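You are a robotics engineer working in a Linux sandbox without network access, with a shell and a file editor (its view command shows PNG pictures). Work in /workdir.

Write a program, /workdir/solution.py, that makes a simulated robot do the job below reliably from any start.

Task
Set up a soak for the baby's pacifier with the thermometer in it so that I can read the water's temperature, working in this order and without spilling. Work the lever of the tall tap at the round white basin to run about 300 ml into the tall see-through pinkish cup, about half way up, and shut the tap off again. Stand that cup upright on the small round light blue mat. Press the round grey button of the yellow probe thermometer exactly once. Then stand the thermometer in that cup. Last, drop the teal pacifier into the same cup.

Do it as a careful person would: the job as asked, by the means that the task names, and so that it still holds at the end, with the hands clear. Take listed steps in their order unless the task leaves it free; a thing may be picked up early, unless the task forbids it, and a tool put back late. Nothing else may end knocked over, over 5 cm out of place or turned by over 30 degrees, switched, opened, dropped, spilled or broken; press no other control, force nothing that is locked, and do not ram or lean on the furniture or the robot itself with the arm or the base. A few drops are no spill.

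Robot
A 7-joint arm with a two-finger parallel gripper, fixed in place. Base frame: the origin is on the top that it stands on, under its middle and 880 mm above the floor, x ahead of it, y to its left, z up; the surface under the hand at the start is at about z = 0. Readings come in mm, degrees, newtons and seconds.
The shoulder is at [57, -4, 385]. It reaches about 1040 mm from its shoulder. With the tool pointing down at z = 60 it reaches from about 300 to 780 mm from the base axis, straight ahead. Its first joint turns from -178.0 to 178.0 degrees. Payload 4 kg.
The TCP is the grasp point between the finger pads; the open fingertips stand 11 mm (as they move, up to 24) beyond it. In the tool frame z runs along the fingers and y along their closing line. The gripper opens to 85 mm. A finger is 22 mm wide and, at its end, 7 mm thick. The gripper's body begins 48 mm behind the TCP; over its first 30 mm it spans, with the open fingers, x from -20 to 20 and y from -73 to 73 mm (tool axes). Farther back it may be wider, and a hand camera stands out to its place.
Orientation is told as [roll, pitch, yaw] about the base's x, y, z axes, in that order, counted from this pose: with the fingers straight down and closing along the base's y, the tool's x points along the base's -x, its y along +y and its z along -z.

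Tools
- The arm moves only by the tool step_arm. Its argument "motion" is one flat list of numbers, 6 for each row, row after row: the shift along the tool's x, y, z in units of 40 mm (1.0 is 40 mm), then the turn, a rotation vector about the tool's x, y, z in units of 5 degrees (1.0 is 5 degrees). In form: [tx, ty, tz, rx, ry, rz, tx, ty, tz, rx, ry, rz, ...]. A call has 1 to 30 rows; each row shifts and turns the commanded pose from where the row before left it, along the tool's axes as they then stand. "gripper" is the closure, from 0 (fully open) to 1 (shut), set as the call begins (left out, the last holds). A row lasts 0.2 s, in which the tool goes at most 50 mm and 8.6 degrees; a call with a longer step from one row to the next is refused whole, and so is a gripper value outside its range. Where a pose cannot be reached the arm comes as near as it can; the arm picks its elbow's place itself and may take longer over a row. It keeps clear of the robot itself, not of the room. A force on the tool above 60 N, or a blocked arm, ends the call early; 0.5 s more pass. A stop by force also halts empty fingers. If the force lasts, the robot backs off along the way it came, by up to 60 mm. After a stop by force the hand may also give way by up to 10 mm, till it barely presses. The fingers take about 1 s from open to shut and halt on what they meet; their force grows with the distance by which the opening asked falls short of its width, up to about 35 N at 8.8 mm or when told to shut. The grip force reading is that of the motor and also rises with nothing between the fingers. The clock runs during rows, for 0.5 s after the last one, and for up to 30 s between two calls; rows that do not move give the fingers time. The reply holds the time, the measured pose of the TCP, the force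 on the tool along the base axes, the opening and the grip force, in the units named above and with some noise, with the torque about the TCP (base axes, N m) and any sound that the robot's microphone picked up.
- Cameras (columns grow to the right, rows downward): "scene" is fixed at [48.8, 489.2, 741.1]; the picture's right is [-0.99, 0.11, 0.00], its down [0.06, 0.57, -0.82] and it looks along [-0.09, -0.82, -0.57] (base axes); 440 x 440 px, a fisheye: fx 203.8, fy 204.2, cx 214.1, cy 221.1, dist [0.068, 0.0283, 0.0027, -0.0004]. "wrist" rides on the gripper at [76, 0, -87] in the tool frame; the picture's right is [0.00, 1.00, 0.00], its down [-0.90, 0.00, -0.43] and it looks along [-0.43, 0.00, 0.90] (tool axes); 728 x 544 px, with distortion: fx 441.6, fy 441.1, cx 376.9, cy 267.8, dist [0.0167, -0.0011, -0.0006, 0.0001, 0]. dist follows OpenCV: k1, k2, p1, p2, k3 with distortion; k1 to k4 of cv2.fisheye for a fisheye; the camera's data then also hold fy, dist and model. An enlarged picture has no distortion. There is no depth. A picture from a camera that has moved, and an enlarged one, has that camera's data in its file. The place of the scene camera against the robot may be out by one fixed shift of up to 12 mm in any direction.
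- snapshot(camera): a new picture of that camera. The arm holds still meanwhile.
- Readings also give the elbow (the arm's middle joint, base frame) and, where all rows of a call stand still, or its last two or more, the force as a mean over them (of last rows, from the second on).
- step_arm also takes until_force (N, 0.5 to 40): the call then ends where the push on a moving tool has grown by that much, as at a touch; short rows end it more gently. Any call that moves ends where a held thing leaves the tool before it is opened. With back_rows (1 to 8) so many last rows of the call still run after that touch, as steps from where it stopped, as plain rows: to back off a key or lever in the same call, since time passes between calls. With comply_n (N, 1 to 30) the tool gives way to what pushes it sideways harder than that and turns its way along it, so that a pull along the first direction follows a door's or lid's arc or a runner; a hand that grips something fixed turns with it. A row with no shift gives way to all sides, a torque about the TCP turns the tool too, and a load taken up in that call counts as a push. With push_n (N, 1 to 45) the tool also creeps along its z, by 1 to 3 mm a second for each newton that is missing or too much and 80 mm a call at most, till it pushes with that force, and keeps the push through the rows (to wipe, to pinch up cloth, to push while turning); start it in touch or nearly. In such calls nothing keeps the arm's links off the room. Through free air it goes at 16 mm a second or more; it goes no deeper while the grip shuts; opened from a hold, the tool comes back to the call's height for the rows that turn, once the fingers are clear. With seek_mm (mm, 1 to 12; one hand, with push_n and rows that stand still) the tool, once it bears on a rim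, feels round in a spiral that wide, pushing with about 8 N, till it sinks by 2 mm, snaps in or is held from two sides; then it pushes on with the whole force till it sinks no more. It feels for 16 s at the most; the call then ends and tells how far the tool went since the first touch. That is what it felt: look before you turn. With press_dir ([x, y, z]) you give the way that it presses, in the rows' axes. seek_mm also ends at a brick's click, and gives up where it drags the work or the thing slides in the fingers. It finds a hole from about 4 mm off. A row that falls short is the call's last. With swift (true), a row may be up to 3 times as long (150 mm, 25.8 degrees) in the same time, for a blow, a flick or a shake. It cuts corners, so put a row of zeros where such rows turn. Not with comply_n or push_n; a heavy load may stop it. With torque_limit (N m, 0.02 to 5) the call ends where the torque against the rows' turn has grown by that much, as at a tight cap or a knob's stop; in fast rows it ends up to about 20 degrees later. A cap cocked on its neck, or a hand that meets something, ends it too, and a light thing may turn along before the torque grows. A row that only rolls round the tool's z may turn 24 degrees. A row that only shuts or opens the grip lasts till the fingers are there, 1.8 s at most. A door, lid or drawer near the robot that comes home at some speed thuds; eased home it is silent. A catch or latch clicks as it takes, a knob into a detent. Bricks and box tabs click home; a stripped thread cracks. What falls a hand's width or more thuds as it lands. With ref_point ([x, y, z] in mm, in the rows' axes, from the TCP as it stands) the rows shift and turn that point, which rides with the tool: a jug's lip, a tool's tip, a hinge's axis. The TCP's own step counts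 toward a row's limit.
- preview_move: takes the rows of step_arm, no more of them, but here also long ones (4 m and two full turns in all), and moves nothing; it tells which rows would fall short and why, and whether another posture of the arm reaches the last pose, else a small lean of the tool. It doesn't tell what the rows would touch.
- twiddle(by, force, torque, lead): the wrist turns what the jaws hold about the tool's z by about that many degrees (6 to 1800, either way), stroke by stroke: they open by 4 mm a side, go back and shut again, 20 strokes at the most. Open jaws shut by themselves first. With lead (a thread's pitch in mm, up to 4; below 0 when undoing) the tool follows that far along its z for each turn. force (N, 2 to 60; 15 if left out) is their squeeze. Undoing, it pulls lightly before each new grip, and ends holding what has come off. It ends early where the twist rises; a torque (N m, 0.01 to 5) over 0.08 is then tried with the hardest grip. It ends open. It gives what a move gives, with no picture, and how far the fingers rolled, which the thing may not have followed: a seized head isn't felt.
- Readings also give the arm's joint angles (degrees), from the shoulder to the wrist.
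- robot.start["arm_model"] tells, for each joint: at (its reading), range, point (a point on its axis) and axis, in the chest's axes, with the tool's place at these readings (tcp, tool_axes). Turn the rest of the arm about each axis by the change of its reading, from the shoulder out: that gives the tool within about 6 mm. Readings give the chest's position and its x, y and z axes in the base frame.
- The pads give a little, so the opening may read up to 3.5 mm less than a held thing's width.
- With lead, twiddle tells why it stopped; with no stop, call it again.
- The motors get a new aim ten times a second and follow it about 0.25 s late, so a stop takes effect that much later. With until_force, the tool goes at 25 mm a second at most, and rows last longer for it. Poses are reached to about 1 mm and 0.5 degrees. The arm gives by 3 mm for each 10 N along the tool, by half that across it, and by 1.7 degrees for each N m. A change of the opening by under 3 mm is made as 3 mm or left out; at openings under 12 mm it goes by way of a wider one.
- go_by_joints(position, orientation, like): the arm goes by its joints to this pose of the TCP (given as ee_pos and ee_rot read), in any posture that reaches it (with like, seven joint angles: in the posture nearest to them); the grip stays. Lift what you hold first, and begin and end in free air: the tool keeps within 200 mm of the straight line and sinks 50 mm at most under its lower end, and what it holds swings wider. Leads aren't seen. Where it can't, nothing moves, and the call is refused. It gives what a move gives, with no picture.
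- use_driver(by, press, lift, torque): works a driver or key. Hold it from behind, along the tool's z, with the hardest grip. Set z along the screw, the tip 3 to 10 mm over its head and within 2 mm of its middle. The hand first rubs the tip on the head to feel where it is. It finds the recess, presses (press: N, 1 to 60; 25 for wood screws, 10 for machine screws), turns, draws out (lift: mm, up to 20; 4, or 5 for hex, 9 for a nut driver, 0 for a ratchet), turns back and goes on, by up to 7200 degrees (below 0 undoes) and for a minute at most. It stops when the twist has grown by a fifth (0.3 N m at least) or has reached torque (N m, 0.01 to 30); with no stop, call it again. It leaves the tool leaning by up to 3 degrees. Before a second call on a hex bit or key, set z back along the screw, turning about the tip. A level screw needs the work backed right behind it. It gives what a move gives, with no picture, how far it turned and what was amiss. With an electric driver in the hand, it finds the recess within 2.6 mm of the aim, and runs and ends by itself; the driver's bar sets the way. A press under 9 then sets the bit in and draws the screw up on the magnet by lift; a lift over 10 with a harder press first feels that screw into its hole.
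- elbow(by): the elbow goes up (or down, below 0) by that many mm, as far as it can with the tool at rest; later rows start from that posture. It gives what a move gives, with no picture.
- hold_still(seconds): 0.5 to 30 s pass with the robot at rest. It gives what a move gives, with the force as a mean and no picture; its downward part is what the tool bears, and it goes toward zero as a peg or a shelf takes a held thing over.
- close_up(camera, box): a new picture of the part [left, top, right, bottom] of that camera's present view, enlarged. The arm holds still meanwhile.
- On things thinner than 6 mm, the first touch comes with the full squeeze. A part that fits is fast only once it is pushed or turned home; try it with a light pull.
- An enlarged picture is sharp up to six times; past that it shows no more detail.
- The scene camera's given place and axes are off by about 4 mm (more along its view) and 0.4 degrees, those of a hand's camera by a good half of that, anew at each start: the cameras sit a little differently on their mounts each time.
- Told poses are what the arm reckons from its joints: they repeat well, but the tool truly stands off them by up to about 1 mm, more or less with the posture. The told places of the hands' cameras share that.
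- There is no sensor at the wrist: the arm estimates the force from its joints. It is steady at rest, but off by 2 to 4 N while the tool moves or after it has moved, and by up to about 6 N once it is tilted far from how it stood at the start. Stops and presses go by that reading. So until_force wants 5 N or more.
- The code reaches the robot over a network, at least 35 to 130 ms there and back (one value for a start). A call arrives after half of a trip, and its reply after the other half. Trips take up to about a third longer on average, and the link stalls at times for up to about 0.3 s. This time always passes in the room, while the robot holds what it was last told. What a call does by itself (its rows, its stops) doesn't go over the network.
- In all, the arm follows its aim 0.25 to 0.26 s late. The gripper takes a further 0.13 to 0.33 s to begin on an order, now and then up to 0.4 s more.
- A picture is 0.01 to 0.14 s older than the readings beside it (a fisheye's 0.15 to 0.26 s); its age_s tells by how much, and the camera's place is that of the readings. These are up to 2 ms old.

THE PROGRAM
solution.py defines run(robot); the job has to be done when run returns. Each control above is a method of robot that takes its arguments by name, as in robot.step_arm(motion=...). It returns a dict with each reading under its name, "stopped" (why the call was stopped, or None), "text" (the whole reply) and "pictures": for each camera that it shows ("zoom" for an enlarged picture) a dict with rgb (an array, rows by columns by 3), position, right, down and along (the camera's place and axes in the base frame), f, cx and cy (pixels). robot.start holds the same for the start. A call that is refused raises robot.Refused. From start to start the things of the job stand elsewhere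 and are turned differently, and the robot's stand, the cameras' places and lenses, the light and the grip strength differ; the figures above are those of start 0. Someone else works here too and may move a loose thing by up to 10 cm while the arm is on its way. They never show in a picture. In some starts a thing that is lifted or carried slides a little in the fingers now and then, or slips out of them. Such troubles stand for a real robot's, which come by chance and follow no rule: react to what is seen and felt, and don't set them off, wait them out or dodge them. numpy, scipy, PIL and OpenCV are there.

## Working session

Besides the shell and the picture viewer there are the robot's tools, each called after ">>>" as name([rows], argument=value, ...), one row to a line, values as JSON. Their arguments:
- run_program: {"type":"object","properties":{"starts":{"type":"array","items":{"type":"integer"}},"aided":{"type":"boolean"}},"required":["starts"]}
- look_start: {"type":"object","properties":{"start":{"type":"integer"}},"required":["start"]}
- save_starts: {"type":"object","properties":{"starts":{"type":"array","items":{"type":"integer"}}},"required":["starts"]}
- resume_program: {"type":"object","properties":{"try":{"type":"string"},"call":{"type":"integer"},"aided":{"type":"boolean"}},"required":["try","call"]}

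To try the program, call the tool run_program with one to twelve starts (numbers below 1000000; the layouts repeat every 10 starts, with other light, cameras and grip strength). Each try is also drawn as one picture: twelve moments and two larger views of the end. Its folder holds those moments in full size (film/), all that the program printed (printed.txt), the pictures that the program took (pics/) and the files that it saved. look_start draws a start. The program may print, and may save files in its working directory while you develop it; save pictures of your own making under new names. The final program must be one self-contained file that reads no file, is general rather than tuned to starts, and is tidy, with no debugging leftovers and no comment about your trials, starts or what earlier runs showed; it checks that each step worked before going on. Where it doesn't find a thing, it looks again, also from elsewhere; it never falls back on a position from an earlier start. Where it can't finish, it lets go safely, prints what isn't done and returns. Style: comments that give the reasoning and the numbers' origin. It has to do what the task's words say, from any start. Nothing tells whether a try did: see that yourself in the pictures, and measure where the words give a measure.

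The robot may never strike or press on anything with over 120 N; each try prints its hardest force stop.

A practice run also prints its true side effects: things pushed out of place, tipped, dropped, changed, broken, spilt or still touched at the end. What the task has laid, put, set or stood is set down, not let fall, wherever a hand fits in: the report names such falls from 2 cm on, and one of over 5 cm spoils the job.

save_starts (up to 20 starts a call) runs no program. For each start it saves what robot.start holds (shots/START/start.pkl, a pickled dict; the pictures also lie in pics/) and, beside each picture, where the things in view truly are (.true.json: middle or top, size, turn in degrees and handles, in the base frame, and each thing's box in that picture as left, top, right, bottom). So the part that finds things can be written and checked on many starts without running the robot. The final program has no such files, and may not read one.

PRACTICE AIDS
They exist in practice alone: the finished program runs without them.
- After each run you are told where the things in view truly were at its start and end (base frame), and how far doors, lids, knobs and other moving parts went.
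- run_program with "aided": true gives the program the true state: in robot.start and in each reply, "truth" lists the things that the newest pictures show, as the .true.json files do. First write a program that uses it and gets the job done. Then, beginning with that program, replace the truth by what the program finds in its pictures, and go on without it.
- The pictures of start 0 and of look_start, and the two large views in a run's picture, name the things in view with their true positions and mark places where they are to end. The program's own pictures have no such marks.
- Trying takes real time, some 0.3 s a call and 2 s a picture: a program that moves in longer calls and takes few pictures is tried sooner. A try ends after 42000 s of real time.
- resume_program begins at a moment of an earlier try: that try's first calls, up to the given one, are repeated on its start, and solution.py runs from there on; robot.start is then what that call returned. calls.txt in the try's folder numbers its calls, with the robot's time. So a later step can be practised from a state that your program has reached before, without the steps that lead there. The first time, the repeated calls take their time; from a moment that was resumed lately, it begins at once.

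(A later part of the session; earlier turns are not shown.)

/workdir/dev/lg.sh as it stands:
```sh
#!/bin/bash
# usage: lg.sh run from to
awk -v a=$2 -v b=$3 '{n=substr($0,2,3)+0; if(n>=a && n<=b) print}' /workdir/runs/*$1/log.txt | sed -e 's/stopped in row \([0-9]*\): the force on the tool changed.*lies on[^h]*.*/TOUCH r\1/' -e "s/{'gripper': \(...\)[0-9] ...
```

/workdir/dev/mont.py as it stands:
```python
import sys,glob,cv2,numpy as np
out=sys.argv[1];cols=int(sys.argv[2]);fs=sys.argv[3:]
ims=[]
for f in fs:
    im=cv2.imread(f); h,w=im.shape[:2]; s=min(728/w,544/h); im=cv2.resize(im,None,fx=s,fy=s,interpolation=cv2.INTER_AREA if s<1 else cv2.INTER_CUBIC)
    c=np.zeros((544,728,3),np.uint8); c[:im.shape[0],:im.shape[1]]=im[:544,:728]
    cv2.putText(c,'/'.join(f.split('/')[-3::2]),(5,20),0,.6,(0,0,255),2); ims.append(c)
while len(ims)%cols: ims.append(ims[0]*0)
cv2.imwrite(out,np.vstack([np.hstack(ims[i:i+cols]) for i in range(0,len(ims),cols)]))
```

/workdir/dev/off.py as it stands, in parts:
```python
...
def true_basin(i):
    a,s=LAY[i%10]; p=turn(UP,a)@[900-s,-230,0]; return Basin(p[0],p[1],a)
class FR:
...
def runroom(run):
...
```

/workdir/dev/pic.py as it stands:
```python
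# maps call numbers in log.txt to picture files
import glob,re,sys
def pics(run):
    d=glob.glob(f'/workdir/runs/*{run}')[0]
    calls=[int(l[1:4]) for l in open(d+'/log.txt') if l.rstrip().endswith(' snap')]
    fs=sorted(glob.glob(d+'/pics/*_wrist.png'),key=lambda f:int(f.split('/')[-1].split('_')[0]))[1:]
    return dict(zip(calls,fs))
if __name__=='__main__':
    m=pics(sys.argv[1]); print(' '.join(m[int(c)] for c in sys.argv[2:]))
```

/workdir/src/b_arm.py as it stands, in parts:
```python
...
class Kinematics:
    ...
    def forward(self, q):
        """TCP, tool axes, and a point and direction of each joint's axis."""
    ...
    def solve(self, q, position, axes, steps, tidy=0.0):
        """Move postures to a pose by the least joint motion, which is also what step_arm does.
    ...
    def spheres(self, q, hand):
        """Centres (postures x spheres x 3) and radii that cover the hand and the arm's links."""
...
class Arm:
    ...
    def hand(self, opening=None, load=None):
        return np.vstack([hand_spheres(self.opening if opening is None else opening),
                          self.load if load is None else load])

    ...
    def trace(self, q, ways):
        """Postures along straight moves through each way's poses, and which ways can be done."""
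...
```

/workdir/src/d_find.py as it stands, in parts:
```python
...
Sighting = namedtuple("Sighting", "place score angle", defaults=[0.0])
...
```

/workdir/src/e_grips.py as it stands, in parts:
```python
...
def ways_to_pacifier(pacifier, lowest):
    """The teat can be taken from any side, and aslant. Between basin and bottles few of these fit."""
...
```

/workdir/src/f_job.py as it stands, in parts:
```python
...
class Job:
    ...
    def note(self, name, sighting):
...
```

```bash
cd /workdir; dev/lg.sh 024_start132 185 226; echo; dev/lg.sh 024_start136 195 235; echo; dev/lg.sh 024_start137 205 225; dev/lg.sh 024_start137 236 252
```

```text
[185 397.5] go_b p [ 249.8 -441.9 277.2] w 52.5 F [-2.7 -0.4 0.8] q [-83 19 -14 134 11 -15 -1] 
[186 399.1] step 2 g0.0 p [ 249.8 -442.1 277.6] w 85.3 F [-1.7 0.1 1.8] 
[186 399.1] < reach look at [ 323. -572. 66.] way 0 of 90 cost 0.0 gap [60.] cpu 0.5
[187 399.1] snap
[187 399.1] < find_cup S([ 322.8 -571.6 4. ], 0.77, 0.0) 
[187 399.1] < locate S([ 322.8 -571.6 4. ], 0.77, 0.0) 
[187 399.1] < find_mat_under S([ 324.8 -573.8 4. ], 0.95, 0.0) 
[187 399.1] < mat_under_cup S([ 324.8 -573.8 4. ], 0.95, 0.0) 
[187 399.1] > off_mat ()
[187 399.1] < off_mat 2.93 
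[187 399.1] > thermometer_in_cup ()
[187 399.1] > coloured_in_cup (function, (80, 185))
[188 402.8] go_b p [ 336.2 -473.2 287. ] w 85.3 F [-2.8 -0.7 1. ] q [-60 24 0 108 1 21 -2] 
[188 402.8] < reach look at [ 323. -572. 104.] way 0 of 90 cost 0.0 gap [60.] cpu 0.7
[189 402.8] snap
[190 404.6] step 5 p [ 230.9 -532.1 287.2] w 85.3 F [ 0.7 -0.4 1.5] 
[191 404.6] snap
[191 404.6] > lower_thermometer ()
[191 404.6] > take (thermometer, function, 52)
[191 404.6] > come_over (thermometer, function, 52)
[191 404.6] > locate (thermometer)
[192 407.4] go_b p [ 206.2 -225.1 193.7] w 85.3 F [-0.5 -0.3 1.2] q [-58 19 -2 134 2 30 7] 
[192 407.4] < reach look at [ 196. -213. 14.] way 12 of 90 cost 16.7 gap [60.] cpu 0.5
[193 407.4] snap
[193 407.4] < find_thermometer S([ 195.7 -213.2 7. ], 0.94, 311.8) 
[193 407.4] < locate S([ 195.7 -213.2 7. ], 0.94, 311.8) 
[193 407.4] > scan ([ 195.7 -213.2 7. ], 380)
[194 410.1] go_b p [ 213.7 -232.8 284.3] w 85.3 F [-1.4 0.9 0.7] q [-60 4 -2 128 0 45 10] 
[194 410.1] < reach look at [ 196. -213. 7.] way 12 of 90 cost 16.7 gap [60.] cpu 0.6
[195 410.1] snap
[196 411.5] step 2 p [ 258.2 -232. 283. ] w 85.3 F [-2.5 2.1 0.5] 
[197 411.5] snap
[198 412.9] step 3 p [ 213.4 -187.9 284.7] w 85.3 F [-0.7 0. 0. ] 
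[199 412.9] snap
[200 414.3] step 3 p [ 168.1 -232.6 283.8] w 85.3 F [-0.7 1. 0.1] 
[201 414.3] snap
[202 415.7] step 3 p [ 214.4 -277.8 283.8] w 85.3 F [-2.3 0.7 1.4] 
[203 415.7] snap
[204 425.1] step 2 g0.3 p [ 214. -277.7 284. ] w 52.5 F [-2.4 0.7 1.3] 
[204 425.1] < reach FAILED the arm has no clear way to the thermometer
[204 425.1] < reach FAILED the arm has no clear way to the thermometer
[204 425.1] < come_over FAILED the arm has no clear way to the thermometer
[204 425.1] < take FAILED the arm has no clear way to the thermometer
[204 425.1] < lower_thermometer FAILED the arm has no clear way to the thermometer
[204 425.1] < stand_thermometer FAILED the arm has no clear way to the thermometer
[204 425.1] > recover ()
[204 425.1] > make_sure_tap_is_shut ()
[204 425.1] > stand_thermometer (True)
[204 425.1] > cup_on_mat (14.00)
[204 425.1] > mat_under_cup ()
[204 425.1] > locate (cup)
[205 429.5] go_b p [ 249.7 -442.2 277.6] w 52.5 F [-2.6 -0.9 0. ] q [-84 19 -15 134 12 -14 -1] 
[206 431.1] step 2 g0.0 p [ 249.8 -442. 277.4] w 85.3 F [-1.3 -2. 0.1] 
[206 431.1] < reach look at [ 323. -572. 66.] way 0 of 90 cost 0.0 gap [60.] cpu 0.3
[207 431.1] snap
[207 431.1] < find_cup S([ 323. -571.6 4. ], 0.76, 0.0) 
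[207 431.1] < locate S([ 323. -571.6 4. ], 0.76, 0.0) 
[207 431.1] < find_mat_under S([ 323.5 -572.9 4. ], 0.93, 0.0) 
[207 431.1] < mat_under_cup S([ 323.5 -572.9 4. ], 0.93, 0.0) 
[207 431.1] > off_mat ()
[207 431.1] < off_mat 1.35 
[207 431.1] > thermometer_in_cup ()
[207 431.1] > coloured_in_cup (function, (80, 185))
[208 434.8] go_b p [ 336.7 -472.8 286.8] w 85.3 F [-2.6 1.6 1.1] q [-59 24 1 108 1 21 -2] 
[208 434.8] < reach look at [ 323. -572. 104.] way 0 of 90 cost 0.0 gap [60.] cpu 0.7
[209 434.8] snap
[210 436.6] step 5 p [ 231.8 -532.7 287.1] w 85.3 F [-0.9 0.8 2. ] 
[211 436.6] snap
[211 436.6] > lower_thermometer ()
[211 436.6] > take (thermometer, function, 52)
[211 436.6] > come_over (thermometer, function, 52)
[211 436.6] > locate (thermometer)
[212 439.4] go_b p [ 206.7 -224.5 194. ] w 85.3 F [-0.5 -1.7 0.5] q [-58 19 -2 134 2 30 7] 
[212 439.4] < reach look at [ 196. -213. 14.] way 12 of 90 cost 16.7 gap [60.] cpu 0.5
[213 439.4] snap
[213 439.4] < find_thermometer S([ 195.8 -213.4 7. ], 0.94, 311.8) 
[213 439.4] < locate S([ 195.8 -213.4 7. ], 0.94, 311.8) 
[213 439.4] > scan ([ 195.8 -213.4 7. ], 380)
[214 442.2] go_b p [ 213.7 -233. 284.2] w 85.3 F [-1.3 0.9 0.3] q [-59 4 -2 128 -1 45 10] 
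[214 442.2] < reach look at [ 196. -213. 7.] way 12 of 90 cost 16.7 gap [60.] cpu 0.7
[215 442.2] snap
[216 443.5] step 2 p [ 258.9 -232. 283.3] w 85.3 F [-2.2 -0.7 0.3] 
[217 443.5] snap
[218 444.9] step 3 p [ 213.1 -188.1 283.9] w 85.3 F [-1.6 -0.3 1.6] 
[219 444.9] snap
[220 446.2] step 3 p [ 168.2 -233.1 283.3] w 85.3 F [-0.4 0.4 1.5] 
[221 446.2] snap
[222 447.9] step 3 p [ 214.8 -277.3 284. ] w 85.3 F [-2.5 1.3 2.1] 
[223 447.9] snap
[224 459.8] step 2 g0.3 p [ 214.5 -277.1 284.1] w 52.5 F [-2. 1.5 1.6] 
[224 459.8] < reach FAILED the arm has no clear way to the thermometer
[224 459.8] < reach FAILED the arm has no clear way to the thermometer
[224 459.8] < come_over FAILED the arm has no clear way to the thermometer
[224 459.8] < take FAILED the arm has no clear way to the thermometer
[224 459.8] < lower_thermometer FAILED the arm has no clear way to the thermometer
[224 459.8] < stand_thermometer FAILED the arm has no clear way to the thermometer
[224 459.8] > recover ()
[224 459.8] > make_sure_tap_is_shut ()
[224 459.8] > stand_thermometer (True)
[224 459.8] > cup_on_mat (14.00)
[224 459.8] > mat_under_cup ()
[224 459.8] > locate (cup)
[225 464.4] go_b p [ 249.6 -441.4 277.6] w 52.5 F [-2.4 0.2 0.8] q [-84 19 -15 134 12 -14 -1] 
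[226 466.2] step 2 g0.0 p [ 249.7 -441.3 277.5] w 85.3 F [-2.4 0.2 0.8] 
[226 466.2] < reach look at [ 323. -572. 66.] way 0 of 90 cost 0.0 gap [60.] cpu 0.5

[195 398.6] step 5 p [ 416.8 -146.1 286.1] w 84.8 F [-0.7 1.2 -1.1] 
[196 398.6] snap
[196 398.6] < coloured_in_cup arr(823, 3)[531. -94. 124.] 
[196 398.6] < thermometer_in_cup arr(823, 3)[531. -94. 124.] 
[196 398.6] > take (pacifier, function, 32)
[196 398.6] > come_over (pacifier, function, 32)
[196 398.6] > locate (pacifier)
[197 403.1] go_b p [ 539.9 -102.7 248.1] w 84.8 F [-2.4 0.3 -2.1] q [-43 27 -29 117 -3 16 34] 
[198 404.5] step 4 p [ 539.4 -102.2 197.2] w 84.8 F [-1.3 1.5 -0.4] 
[198 404.5] < reach look at [617. -86. 15.] way 36 of 90 cost 5.0 gap [33.] cpu 0.8
[199 404.5] snap
[199 404.5] < find_pacifier S([617.8 -86.2 26. ], 0.93, -11.5) 
[199 404.5] < locate S([617.8 -86.2 26. ], 0.93, -11.5) 
[200 407.2] step 2 g0.6 p [ 539.4 -102.2 197.7] w 32.5 F [-1.1 1.2 -0.3] 
[201 412.4] go_b p [ 662.6 -238.1 265.3] w 32.0 F [-1.3 1. -2. ] q [-15 35 7 95 -3 18 -2] 
[202 414.5] go_b p [611.4 -48.6 130.8] w 32.0 F [ 0.3 -0.6 -0.3] q [ 11 48 16 92 2 34 -20] 
[203 415.9] step 4 p [611.7 -74.4 80.6] w 32.0 F [-0.8 -0.5 0.3] 
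[203 415.9] < reach the pacifier way 1222 of 2520 cost 4.9 gap [21.] cpu 2.7
[204 415.9] snap
[204 415.9] < find_pacifier S([617.1 -85.5 26. ], 0.93, -3.3) 
[205 417.3] step 1 p [610.3 -72.7 82.1] w 32.5 F [-0.9 -1.4 -0.8] 
[205 417.3] < come_over (([610.7 -73.3 81.1], arr(3, 3)), ([615.4 -82.4 40.3], arr(3, 3))) cpu 5.1
[206 419.1] step 9 {'until_force': 8} p [612.8 -77.2 63.6] w 32.0 F [-0.4 -0.7 0.8] TOUCH r6
[206 419.1] < take FAILED the fingers met something on their way to the pacifier
[206 419.1] < lower_pacifier FAILED the fingers met something on their way to the pacifier
[206 419.1] < drop_pacifier FAILED the fingers met something on their way to the pacifier
[206 419.1] > recover ()
[207 419.8] step 1 p [609.4 -73.5 80.9] w 32.0 F [ 0.6 0.4 -0.1] 
[208 421.0] step 3 p [612.2 -48.1 131.1] w 32.5 F [ 0.2 0.5 -1.1] 
[208 421.0] > make_sure_tap_is_shut ()
[208 421.0] > drop_pacifier (True)
[208 421.0] > cup_on_mat (14.00)
[208 421.0] > mat_under_cup ()
[208 421.0] > locate (cup)
[209 422.8] go_b p [599.3 -74.6 220.9] w 32.0 F [-0.6 -0.3 -1. ] q [ 8 36 13 96 9 38 -15] 
[210 424.8] go_b p [456.7 -63.6 321. ] w 32.5 F [-0.7 -0.5 -2.2] q [ -6 7 4 119 -2 36 3] 
[211 426.6] step 2 g0.0 p [456.6 -64. 320.7] w 85.2 F [-0.6 -0.3 -1.7] 
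[211 426.6] < reach look at [503. -70. 66.] way 12 of 90 cost 16.7 gap [60.] cpu 0.5
[212 426.6] snap
[212 426.6] < find_cup S([502.2 -70.9 4. ], 0.80, 0.0) 
[212 426.6] < locate S([502.2 -70.9 4. ], 0.80, 0.0) 
[212 426.6] < find_mat_under S([ 606.8 -112.9 4. ], 0.12, 0.0) 
[213 431.9] go_b p [ 372.4 -134. 213.2] w 85.2 F [-0.4 0.8 -0.6] q [-54 29 -16 117 -19 46 72] 
[214 436.1] go_b p [ 351.1 -205.1 255.5] w 85.2 F [-1.4 2.1 -3.4] q [-104 51 -39 115 -34 54 139] 
[215 437.4] step 4 p [ 334.3 -222.8 204.7] w 85.2 F [-2.2 2.3 -1.8] 
[215 437.4] < reach look at [502. -71. 44.] way 36 of 90 cost 5.0 gap [33.] cpu 0.9
[216 437.4] snap
[216 437.4] < find_mat_under S([495.7 -74.9 4. ], 0.96, 0.0) 
[216 437.4] < mat_under_cup S([495.7 -74.9 4. ], 0.96, 0.0) 
[216 437.4] > off_mat ()
[216 437.4] < off_mat 7.67 
[216 437.4] > pacifier_in_cup ()
[216 437.4] > coloured_in_cup (function, (0, 135.00))
[217 443.3] go_b p [433.3 -27.6 286.7] w 85.2 F [-0.9 0.4 -2.6] q [-25 6 -11 135 -37 18 59] 
[217 443.3] < reach look at [502. -71. 104.] way 36 of 90 cost 5.0 gap [60.] cpu 0.7
[218 443.3] snap
[219 445.0] step 5 p [ 415.1 -148. 287.9] w 85.2 F [-0.8 1.8 -0.5] 
[220 445.0] snap
[220 445.0] < pacifier_in_cup False 
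[220 445.0] > lower_pacifier ()
[220 445.0] > thermometer_in_cup ()
[220 445.0] > coloured_in_cup (function, (80, 185))
[221 448.1] go_b p [432.9 -28. 287.4] w 85.2 F [-1. -1.3 -0.9] q [-24 6 -10 135 -36 18 58] 
[221 448.1] < reach look at [502. -71. 104.] way 36 of 90 cost 5.0 gap [60.] cpu 0.7
[222 448.1] snap
[223 449.9] step 5 p [ 416.5 -147.1 285.9] w 85.2 F [-0.5 0.3 -2.1] 
[224 449.9] snap
[224 449.9] < coloured_in_cup arr(822, 3)[526.2 -94.9 124. ] 
[224 449.9] < thermometer_in_cup arr(822, 3)[526.2 -94.9 124. ] 
[224 449.9] > take (pacifier, function, 32)
[224 449.9] > come_over (pacifier, function, 32)
[224 449.9] > locate (pacifier)
[225 454.1] go_b p [ 539.7 -102.3 248. ] w 85.2 F [-1.8 0. -1.8] q [-44 28 -30 117 -2 15 33] 
[226 455.4] step 4 p [ 538.7 -101.9 197.4] w 85.2 F [-0.4 1.3 0.1] 
[226 455.4] < reach look at [617. -86. 15.] way 36 of 90 cost 5.0 gap [34.] cpu 0.5
[227 455.4] snap
[227 455.4] < find_pacifier S([618.1 -86.8 26. ], 0.92, 169.3) 
[227 455.4] < locate S([618.1 -86.8 26. ], 0.92, 169.3) 
[228 458.5] step 2 g0.6 p [ 538.9 -101.9 197.6] w 32.5 F [-0.4 1.3 0. ] 
[229 463.2] go_b p [640.8 -71.7 226.8] w 32.5 F [-2.9 1.1 -2.3] q [-21 35 -14 105 -1 12 10] 
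[230 465.4] go_b p [611.5 -49.6 131.1] w 32.5 F [ 0.5 -1.2 0.8] q [ 10 48 14 92 4 35 -21] 
[231 466.8] step 4 p [611.8 -75.4 80.7] w 32.5 F [-0.2 0.5 -0.6] 
[231 466.8] < reach the pacifier way 1222 of 2520 cost 4.9 gap [23.] cpu 2.8
[232 466.8] snap
[232 466.8] < find_pacifier S([617.4 -85.4 26. ], 0.93, 175.9) 
[233 468.2] step 1 p [610.8 -72.5 81.3] w 32.5 F [ 0.4 -0.4 0.3] 
[233 468.2] < come_over (([611. -73.2 81.1], arr(3, 3)), ([615.7 -82.2 40.3], arr(3, 3))) cpu 4.9
[234 470.0] step 9 {'until_force': 8} p [613.7 -76.8 63. ] w 32.5 F [ 1.1 -0.3 2. ] TOUCH r6
[234 470.0] < take FAILED the fingers met something on their way to the pacifier
[234 470.0] < lower_pacifier FAILED the fingers met something on their way to the pacifier
[234 470.0] < drop_pacifier FAILED the fingers met something on their way to the pacifier
[234 470.0] > recover ()
[235 470.9] step 1 p [610.2 -73.1 81.1] w 32.5 F [-0.1 1.4 -2.2] 

[205 429.0] go_b p [499.7 353. 287.1] w 85.1 F [-0.2 0.5 -0.2] q [ 47 26 7 105 6 23 -16] 
[205 429.0] < reach look at [598. 340. 104.] way 0 of 90 cost 0.0 gap [60.] cpu 0.7
[206 429.0] snap
[207 430.8] step 5 p [558.2 248. 287.6] w 85.1 F [-0.5 1.6 0.3] 
[208 430.8] snap
[208 430.8] < coloured_in_cup arr(823, 3)[629.9 356. 132. ] 
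[208 430.8] < thermometer_in_cup arr(823, 3)[629.9 356. 132. ] 
[208 430.8] > take (pacifier, function, 32)
[208 430.8] > come_over (pacifier, function, 32)
[208 430.8] > locate (pacifier)
[209 433.2] go_b p [682.9 219.9 256.6] w 85.1 F [-0.3 1.1 1.3] q [21 38 2 87 0 27 -2] 
[209 433.2] < reach look at [768. 247. 15.] way 1 of 90 cost 10.0 gap [60.] cpu 0.4
[210 433.2] snap
[210 433.2] < find_pacifier S([768. 247.3 26. ], 0.93, 20.5) 
[210 433.2] < locate S([768. 247.3 26. ], 0.93, 20.5) 
[210 433.2] > scan ([768. 247.3 26. ], 380)
[211 435.6] go_b p [679. 218.8 288.3] w 85.1 F [ 0.3 1.9 -1.2] q [21 36 2 86 0 31 -2] 
[211 435.6] < reach look at [768. 247. 26.] way 0 of 90 cost 0.0 gap [60.] cpu 0.8
[212 435.6] snap
[213 436.8] step 2 p [724.5 218.7 286.5] w 85.1 F [-1.6 1.7 0.4] 
[214 436.8] snap
[215 438.4] step 3 p [678.9 264.2 289. ] w 85.1 F [ 0.3 0.5 -0.3] 
[216 438.4] snap
[217 439.8] step 3 p [634.3 218.4 288.2] w 85.1 F [ 1.1 1.5 -0.2] 
[218 439.8] snap
[219 441.3] step 3 p [679.7 173.3 287.6] w 85.1 F [-1.9 2.2 0.1] 
[220 441.3] snap
[221 451.1] step 2 g0.6 p [679.4 173.4 287.8] w 32.0 F [-1.9 2.2 0.1] 
[222 457.5] go_b p [757.4 245.1 180. ] w 32.0 F [-0.2 0.5 1.7] q [18 64 -7 42 8 63 55] 
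[223 459.5] step 7 p [760.5 245.4 95.1] w 32.0 F [-3.3 -0.5 14.6] 
[223 459.5] < reach FAILED the arm did not get to [758. 245. 81.] (out of reach)
[223 459.5] < come_over FAILED the arm did not get to [758. 245. 81.] (out of reach)
[223 459.5] < take FAILED the arm did not get to [758. 245. 81.] (out of reach)
[223 459.5] < lower_pacifier FAILED the arm did not get to [758. 245. 81.] (out of reach)
[223 459.5] < drop_pacifier FAILED the arm did not get to [758. 245. 81.] (out of reach)
[223 459.5] > recover ()
[223 459.5] > make_sure_tap_is_shut ()
[223 459.5] > drop_pacifier (True)
[223 459.5] > cup_on_mat (14.00)
[223 459.5] > mat_under_cup ()
[223 459.5] > locate (cup)
[224 462.1] go_b p [874.5 176.7 279.1] w 32.0 F [-0.4 1.8 0.5] q [14 58 0 46 8 43 37] 
[225 466.8] go_b p [467.9 266.4 276.8] w 32.0 F [1.5 2. 1.7] q [ 36 18 0 134 -13 -15 9] 
[236 481.7] go_b p [683.1 219.7 256.9] w 85.1 F [-1.7 0.8 0.5] q [20 38 1 87 0 27 -2] 
[236 481.7] < reach look at [768. 247. 15.] way 1 of 90 cost 10.0 gap [60.] cpu 0.4
[237 481.7] snap
[237 481.7] < find_pacifier S([767.5 247.2 26. ], 0.94, 22.0) 
[237 481.7] < locate S([767.5 247.2 26. ], 0.94, 22.0) 
[237 481.7] > scan ([767.5 247.2 26. ], 380)
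[238 483.8] go_b p [678.7 218.9 287.6] w 85.1 F [-0.4 1.1 -0.7] q [20 36 1 86 0 31 -2] 
[238 483.8] < reach look at [768. 247. 26.] way 0 of 90 cost 0.0 gap [60.] cpu 0.8
[239 483.8] snap
[240 485.2] step 2 p [724.1 218. 288.7] w 85.1 F [-0.2 1.8 0.3] 
[241 485.2] snap
[242 486.6] step 3 p [678.4 263.4 288.5] w 85.1 F [ 0.1 -0.1 0.5] 
[243 486.6] snap
[244 488.1] step 3 p [634. 218.7 287.3] w 85.1 F [0.5 2.5 0.9] 
[245 488.1] snap
[246 489.6] step 3 p [679.4 174.3 288. ] w 85.1 F [-2.2 0.9 0.2] 
[247 489.6] snap
[248 499.3] step 2 g0.6 p [679.2 173.6 287.6] w 32.4 F [-2.3 0.5 0.3] 
[249 506.2] go_b p [781.9 244. 180.7] w 32.4 F [-1.5 -0.3 1. ] q [17 69 -7 30 7 70 57] 
[250 508.2] step 7 p [761.3 243.4 94.6] w 32.4 F [-0.8 -1.7 16.3] 
[250 508.2] < reach FAILED the arm did not get to [757. 244. 81.] (out of reach)
[250 508.2] < come_over FAILED the arm did not get to [757. 244. 81.] (out of reach)
[250 508.2] < take FAILED the arm did not get to [757. 244. 81.] (out of reach)
[250 508.2] < lower_pacifier FAILED the arm did not get to [757. 244. 81.] (out of reach)
[250 508.2] < drop_pacifier FAILED the arm did not get to [757. 244. 81.] (out of reach)
[250 508.2] > recover ()
[250 508.2] > make_sure_tap_is_shut ()
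[250 508.2] > drop_pacifier (True)
[250 508.2] > cup_on_mat (14.00)
[250 508.2] > mat_under_cup ()
[250 508.2] > locate (cup)
[251 511.9] go_b p [695.5 172.9 381.2] w 32.4 F [ 0. 1. -1.3] q [10 27 -6 88 -3 29 18] 
[252 515.0] go_b p [468.3 265.9 277.2] w 32.4 F [0.9 1.5 0.4] q [ 38 18 3 134 -13 -15 8] 
```

```bash
cd /workdir; ls runs/024_start137 runs/024_start137/film; cat runs/024_start137/printed.txt | tail -30 | cut -c1-400; cat dev/show.sh; dev/show.sh 024_start137 210 212 214 216 218 220; cp /tmp/m.png /tmp/m1.png; dev/show.sh 024_start136 199 204 227 232; cp /tmp/m.png /tmp/m2.png;  dev/show.sh 024_start132 193 195 197 201; cp /tmp/m.png /tmp/m3.png
```

```text
runs/024_start137:
calls.txt
film
film.png
log.txt
pics
printed.txt
solution.py

runs/024_start137/film:
00_0s.png
01_25s.png
02_61s.png
03_94s.png
04_138s.png
05_165s.png
06_215s.png
07_260s.png
08_327s.png
09_424s.png
10_506s.png
11_606s.png
The cup holds about 290 ml.
Trying to drop the pacifier into the cup: the arm did not get to [758. 245.  81.] (out of reach).
Trying to drop the pacifier into the cup: the arm did not get to [757. 245.  81.] (out of reach).
Trying to drop the pacifier into the cup: the arm did not get to [758. 245.  81.] (out of reach).
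Trying to drop the pacifier into the cup: the arm did not get to [757. 244.  81.] (out of reach).
Trying to drop the pacifier into the cup: the arm did not get to [757. 245.  81.] (out of reach).
Trying to drop the pacifier into the cup: the arm did not get to [757. 245.  81.] (out of reach).
Not done: drop the pacifier into the cup.
#!/bin/bash
r=$1; shift
python /workdir/dev/mont.py /tmp/m.png ${COLS:-2} $(python /workdir/dev/pic.py $r "$@")
```

View /tmp/m1.png

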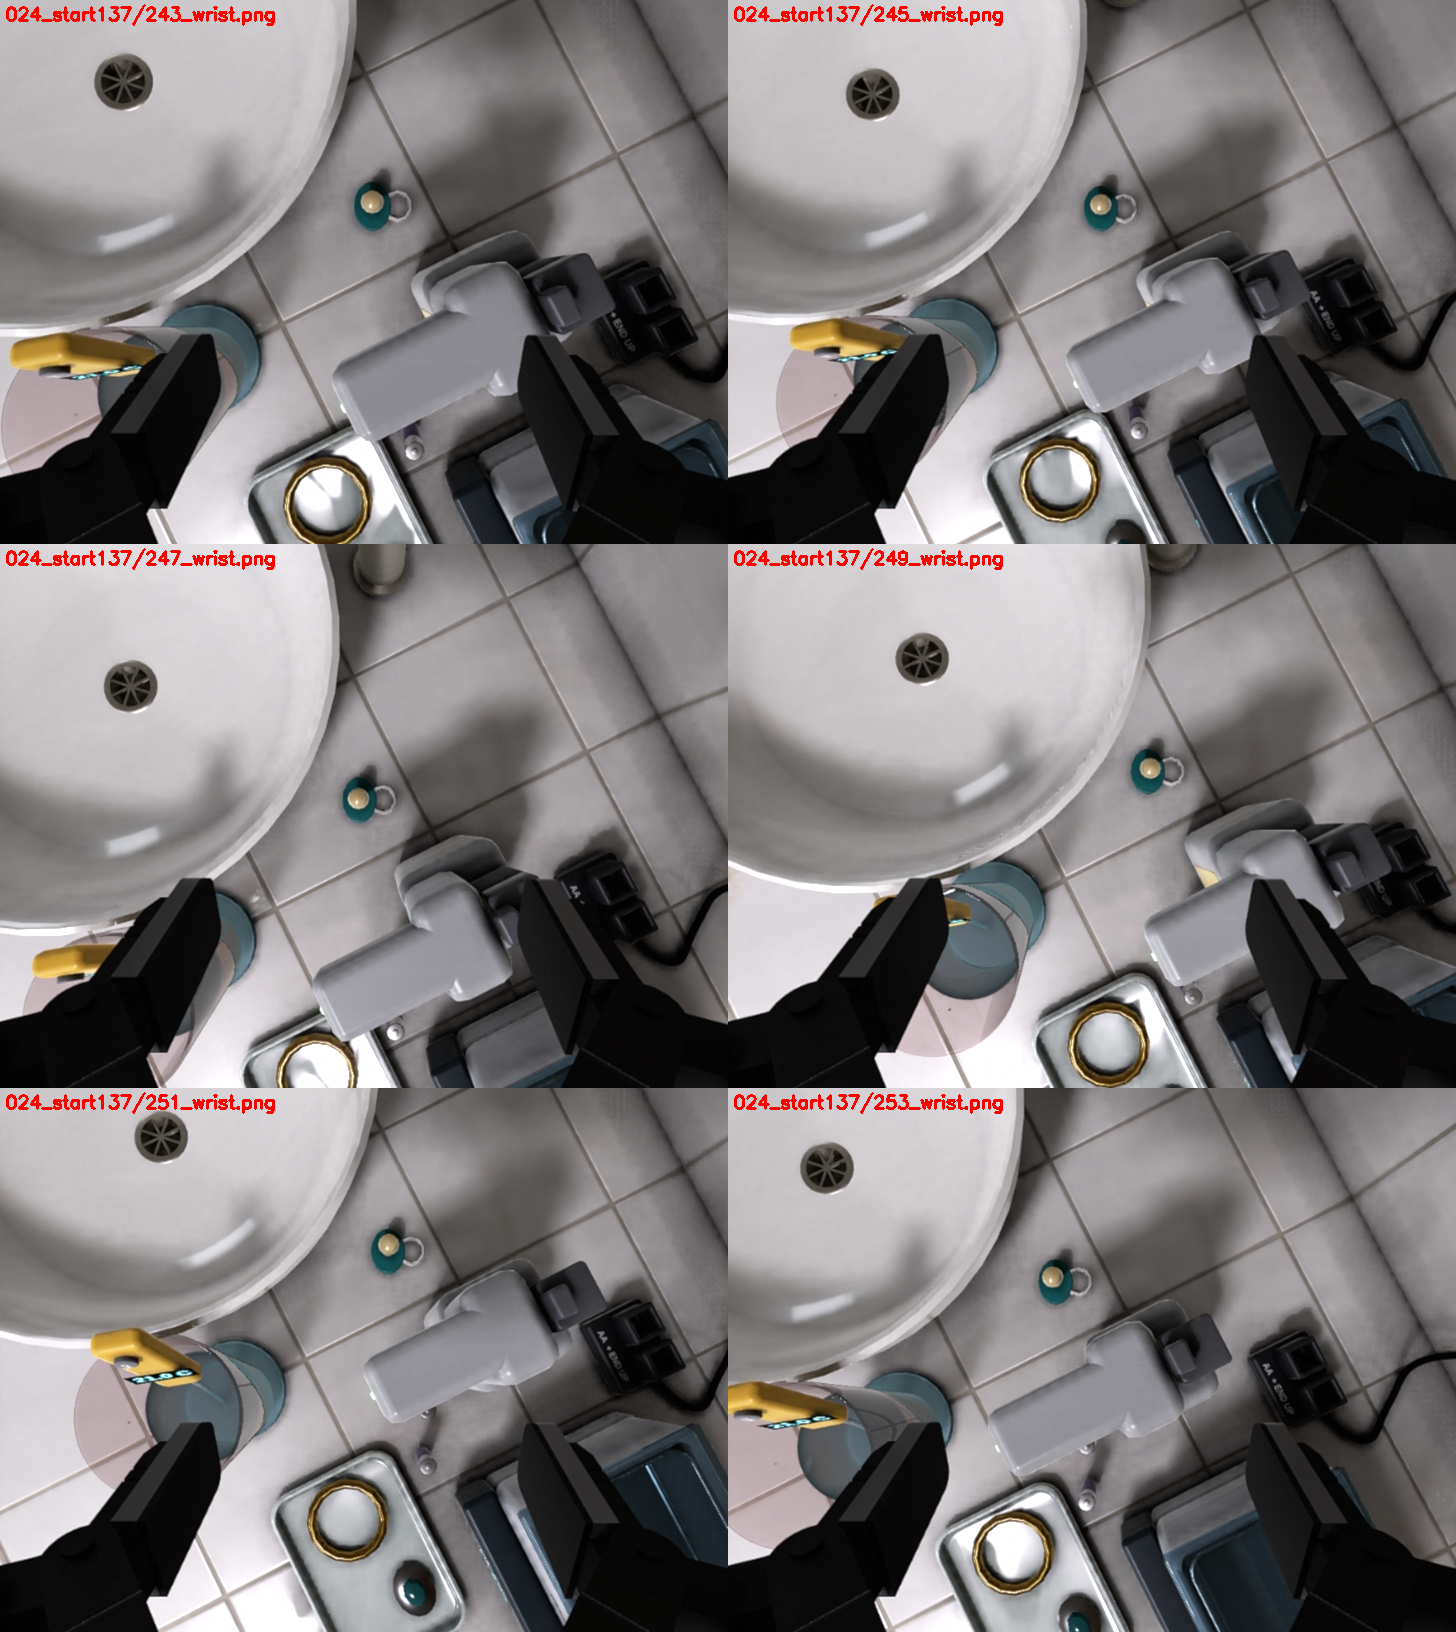

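View /tmp/m2.png

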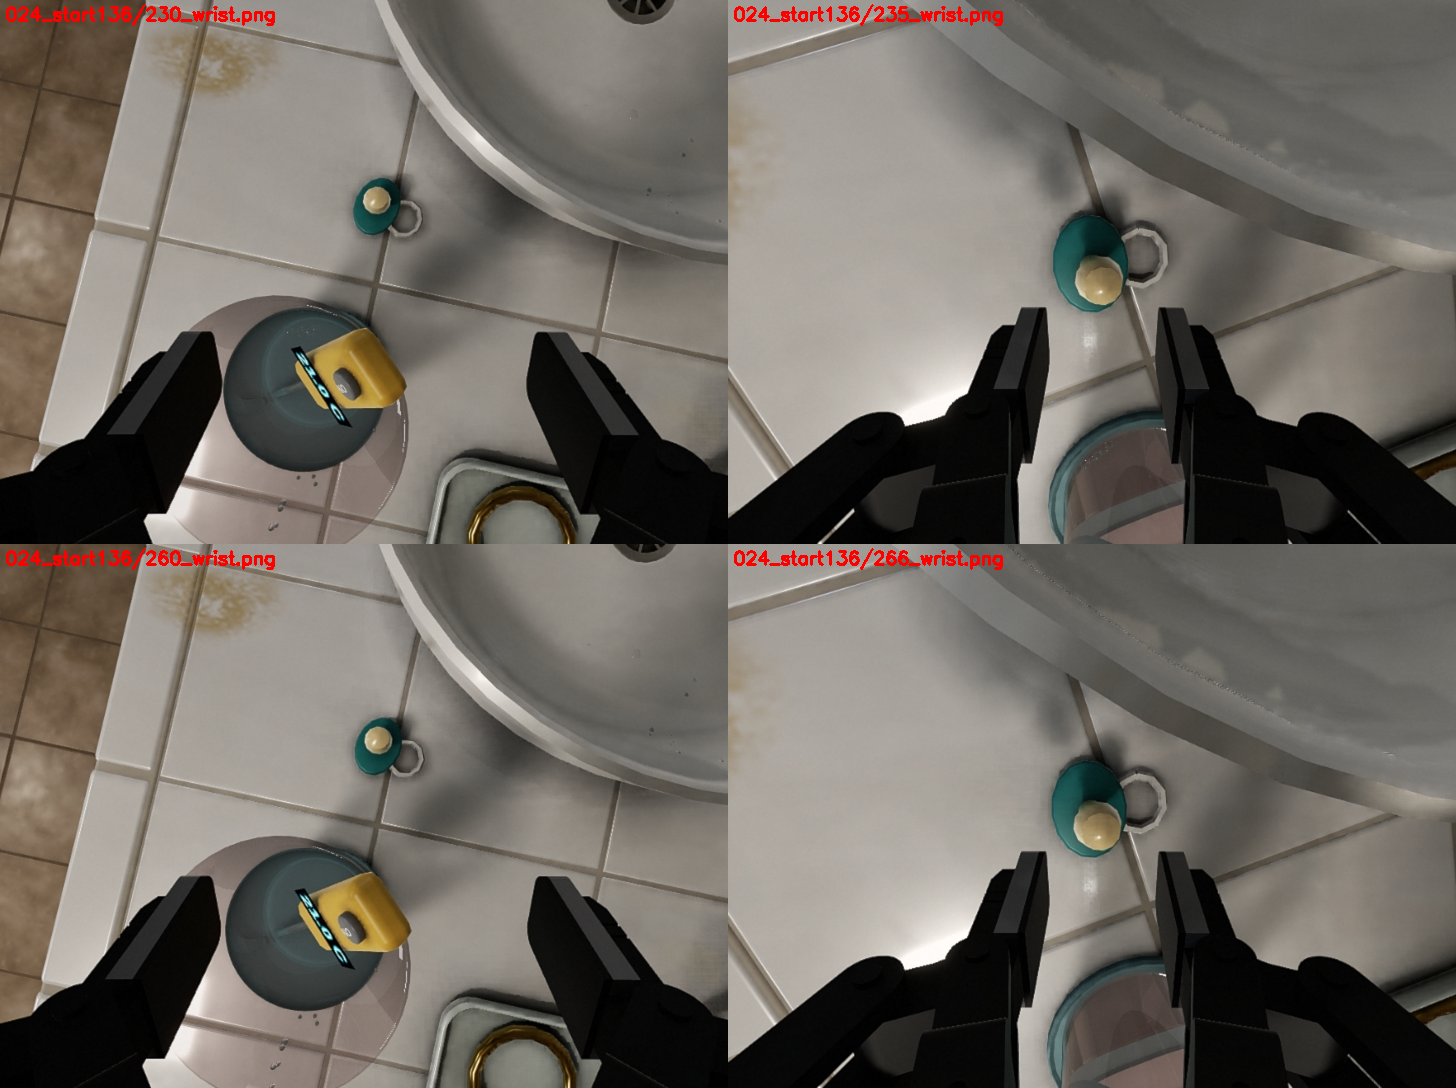

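View /tmp/m3.png

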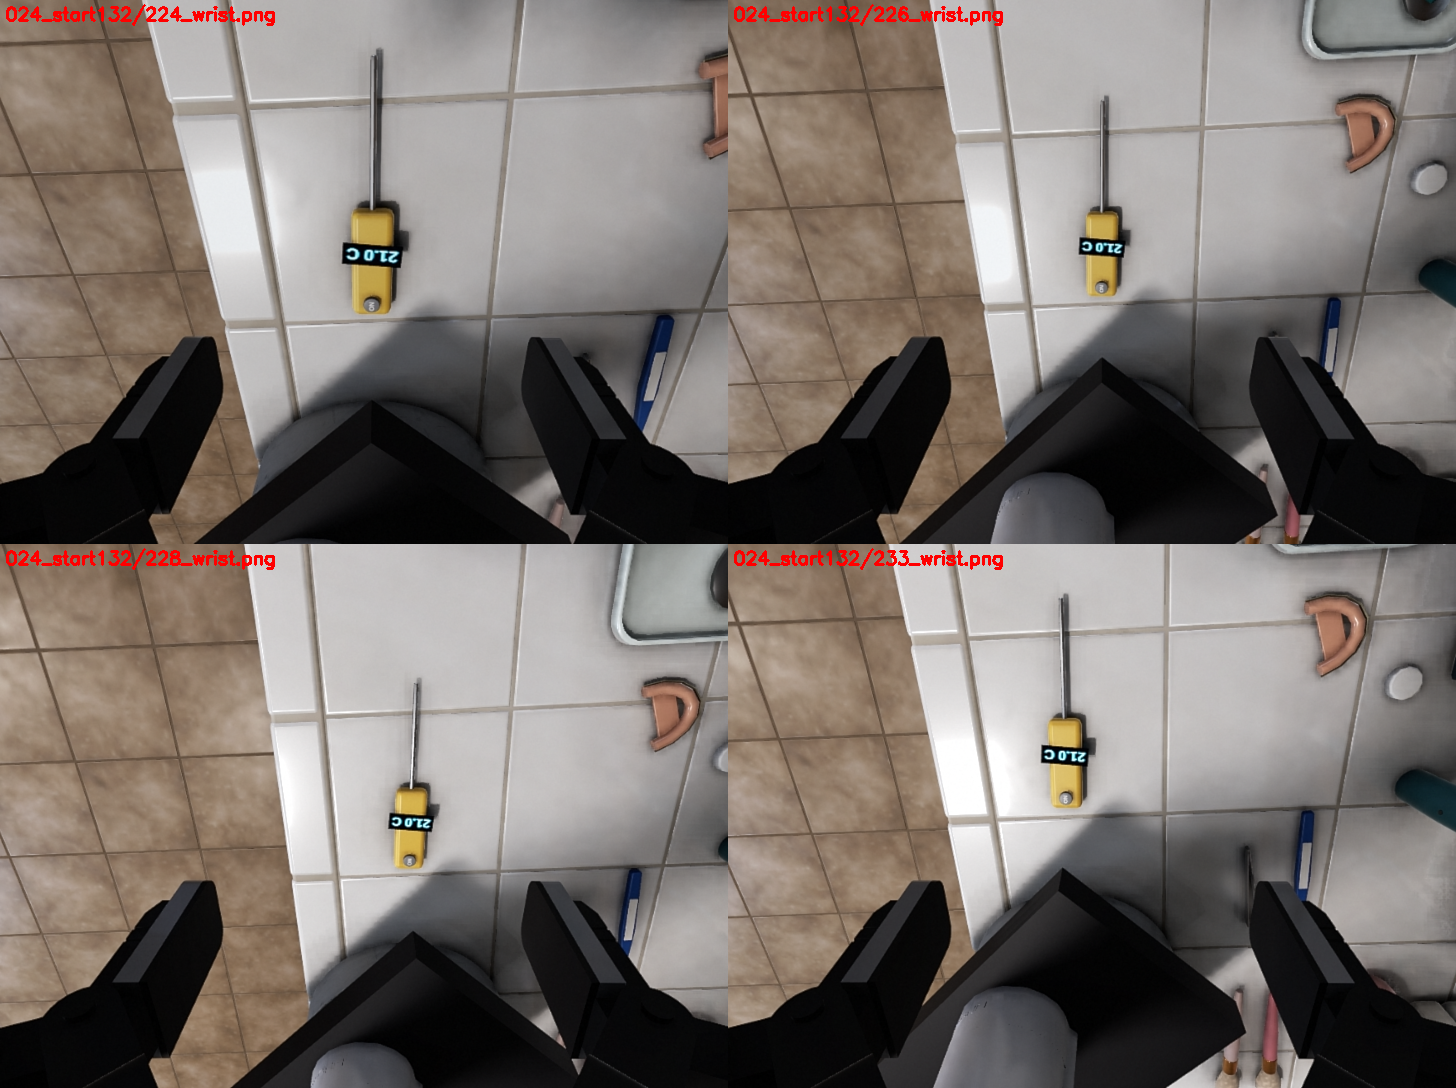

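```bash
cd /workdir; grep -n "^\[206\|^\[234\|^\[262\|^\[290" runs/024_start136/log.txt | grep step | cut -c1-420; cat > dev/n2.py <<'EOF'
exec(open('/workdir/dev/off.py').read())
opts=list(itertools.product(range(-180, 180, 10), range(-20, 46, 5), (0, 10, -10, 20, -20)))
print(opts[1222])
run='024_start136'
room,V=runroom(run)
job=Job(FR(6)); arm=job.arm; arm.room=job.room=room; arm.joints=np.array([ 11,48,16,92,2,34,-20.])
print(room.basin.origin,room.basin.azimuth,true_basin(6).origin)
job.note('cup',Sighting(np.array([503,-70,4.]),1,0))
pa=job.note('pacifier',Sighting(np.array([617.1,-85.5,26]),1,0))
ways,costs=ways_to_pacifier(pa,13); ck=dict(opening=32,ignore=('pacifier','counter'))
w=ways[1222]
q,ok=arm.model.solve(arm.joints[None],w[0][0],w[0][1],20)
P,_=arm.trace(q,[w]); C,r=arm.model.spheres(P[0],arm.hand(opening=32))
for k in range(len(C)):
    print(arm.model.forward(P[0,k:k+1])[0],P[0,k].round(),{n:(round(float((t.query(C[k])[0]-r).min())),int((t.query(C[k])[0]-r).argmin())) for n,t in room.clouds.items()})
H=arm.hand(opening=32); print(len(H)); print(np.c_[np.arange(len(r)),C[-2],r])
EOF
python dev/n2.py
```

```text
450:[206  419.1]    step 9 {'until_force': 8} p [612.8 -77.2  63.6] w 32.0 F [-0.4 -0.7  0.8]  stopped in row 6: the force on the tool changed by as much as was asked; the commanded pose now lies on the row's line, as far along as the tool got
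515:[234  470.0]    step 9 {'until_force': 8} p [613.7 -76.8  63. ] w 32.5 F [ 1.1 -0.3  2. ]  stopped in row 6: the force on the tool changed by as much as was asked; the commanded pose now lies on the row's line, as far along as the tool got
580:[262  522.3]    step 9 {'until_force': 8} p [613.5 -78.1  63.6] w 31.6 F [0.7 0.4 2.5]  stopped in row 6: the force on the tool changed by as much as was asked; the commanded pose now lies on the row's line, as far along as the tool got
645:[290  573.6]    step 9 {'until_force': 8} p [614.4 -77.1  63. ] w 32.5 F [ 0.1 -0.3  1.4]  stopped in row 7: the force on the tool changed by as much as was asked; the commanded pose now lies on the row's line, as far along as the tool got
(-10, 10, -10)
[ 796.9 -232.     0. ] 0.8 [ 800. -230.    0.]
[[610.7 -73.2  81.1]] [  8.  53.  15.  93.   2.  28. -18.] {'basin': (28, 7), 'tap': (253, 10), 'lever': (394, 24), 'clutter': (22, 19), 'cup': (24, 8), 'pacifier': (26, 11)}
[[610.7 -73.2  81.1]] [  8.  53.  15.  93.   2.  28. -18.] {'basin': (28, 7), 'tap': (253, 10), 'lever': (394, 24), 'clutter': (22, 19), 'cup': (24, 8), 'pacifier': (26, 11)}
[[613.1 -77.8  60.7]] [  7.  56.  14.  92.   1.  27. -18.] {'basin': (23, 7), 'tap': (255, 10), 'lever': (389, 24), 'clutter': (24, 19), 'cup': (17, 22), 'pacifier': (10, 0)}
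[[615.4 -82.3  40.3]] [  7.  58.  14.  91.   1.  25. -18.] {'basin': (13, 24), 'tap': (258, 10), 'lever': (384, 24), 'clutter': (26, 19), 'cup': (12, 22), 'pacifier': (-3, 11)}
27
[[   0.   603.9  -99.7   47.1    7. ]
 [   1.   602.5  -97.1   58.8    7. ]
 [   2.   601.1  -94.3   71.4    7. ]
 [   3.   613.3 -102.5   48.8    7. ]
 [   4.   612.   -99.9   60.5    7. ]
 [   5.   610.5  -97.1   73.1    7. ]
 [   6.   602.   -99.    88.    15. ]
 [   7.   598.  -104.7  101.2   19. ]
 [   8.   591.8 -106.4  132.6   22. ]
 [   9.   598.7  -83.7  130.5   22. ]
 [  10.   638.6  -84.5  230.1   25. ]
 [  11.   616.6  -60.4   39.8    7. ]
 [  12.   615.2  -57.8   51.5    7. ]
 [  13.   613.8  -55.    64.1    7. ]
 [  14.   626.1  -63.1   41.5    7. ]
 [  15.   624.7  -60.5   53.2    7. ]
 [  16.   623.2  -57.7   65.8    7. ]
 [  17.   618.9  -46.5   78.3   15. ]
 [  18.   620.3  -35.6   88.4   19. ]
 [  19.   619.5  -20.6  116.8   22. ]
 [  20.   612.1  -42.5  122.8   22. ]
 [  21.   655.6  -32.   220.4   25. ]
 [  22.   601.2  -55.1  162.5   40. ]
 [  23.   597.3  -47.5  196.5   44. ]
 [  24.   675.8  -78.   169.1   25. ]
 [  25.   647.4  -66.6  180.8   15. ]
 [  26.   651.8  -59.6  226.1   25. ]
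 [  27.   578.2  -11.   360.9   46. ]
 [  28.   582.2  -18.7  326.4   46. ]
 [  29.   586.2  -26.4  291.8   46. ]
 [  30.   590.2  -34.   257.3   46. ]
 [  31.   594.2  -41.7  222.8   46. ]
 [  32.   407.    39.   619.9   49. ]
 [  33.   431.3   31.9  583.2   49. ]
 [  34.   455.5   24.8  546.5   49. ]
 [  35.   479.8   17.7  509.8   49. ]
 [  36.   504.    10.6  473.1   49. ]
 [  37.   528.3    3.5  436.4   49. ]
 [  38.   552.5   -3.5  399.7   49. ]
 [  39.   234.3   10.6  503.    56. ]
 [  40.   283.2   18.6  536.1   56. ]
 [  41.   332.2   26.7  569.2   56. ]
 [  42.   381.1   34.7  602.3   56. ]]
```

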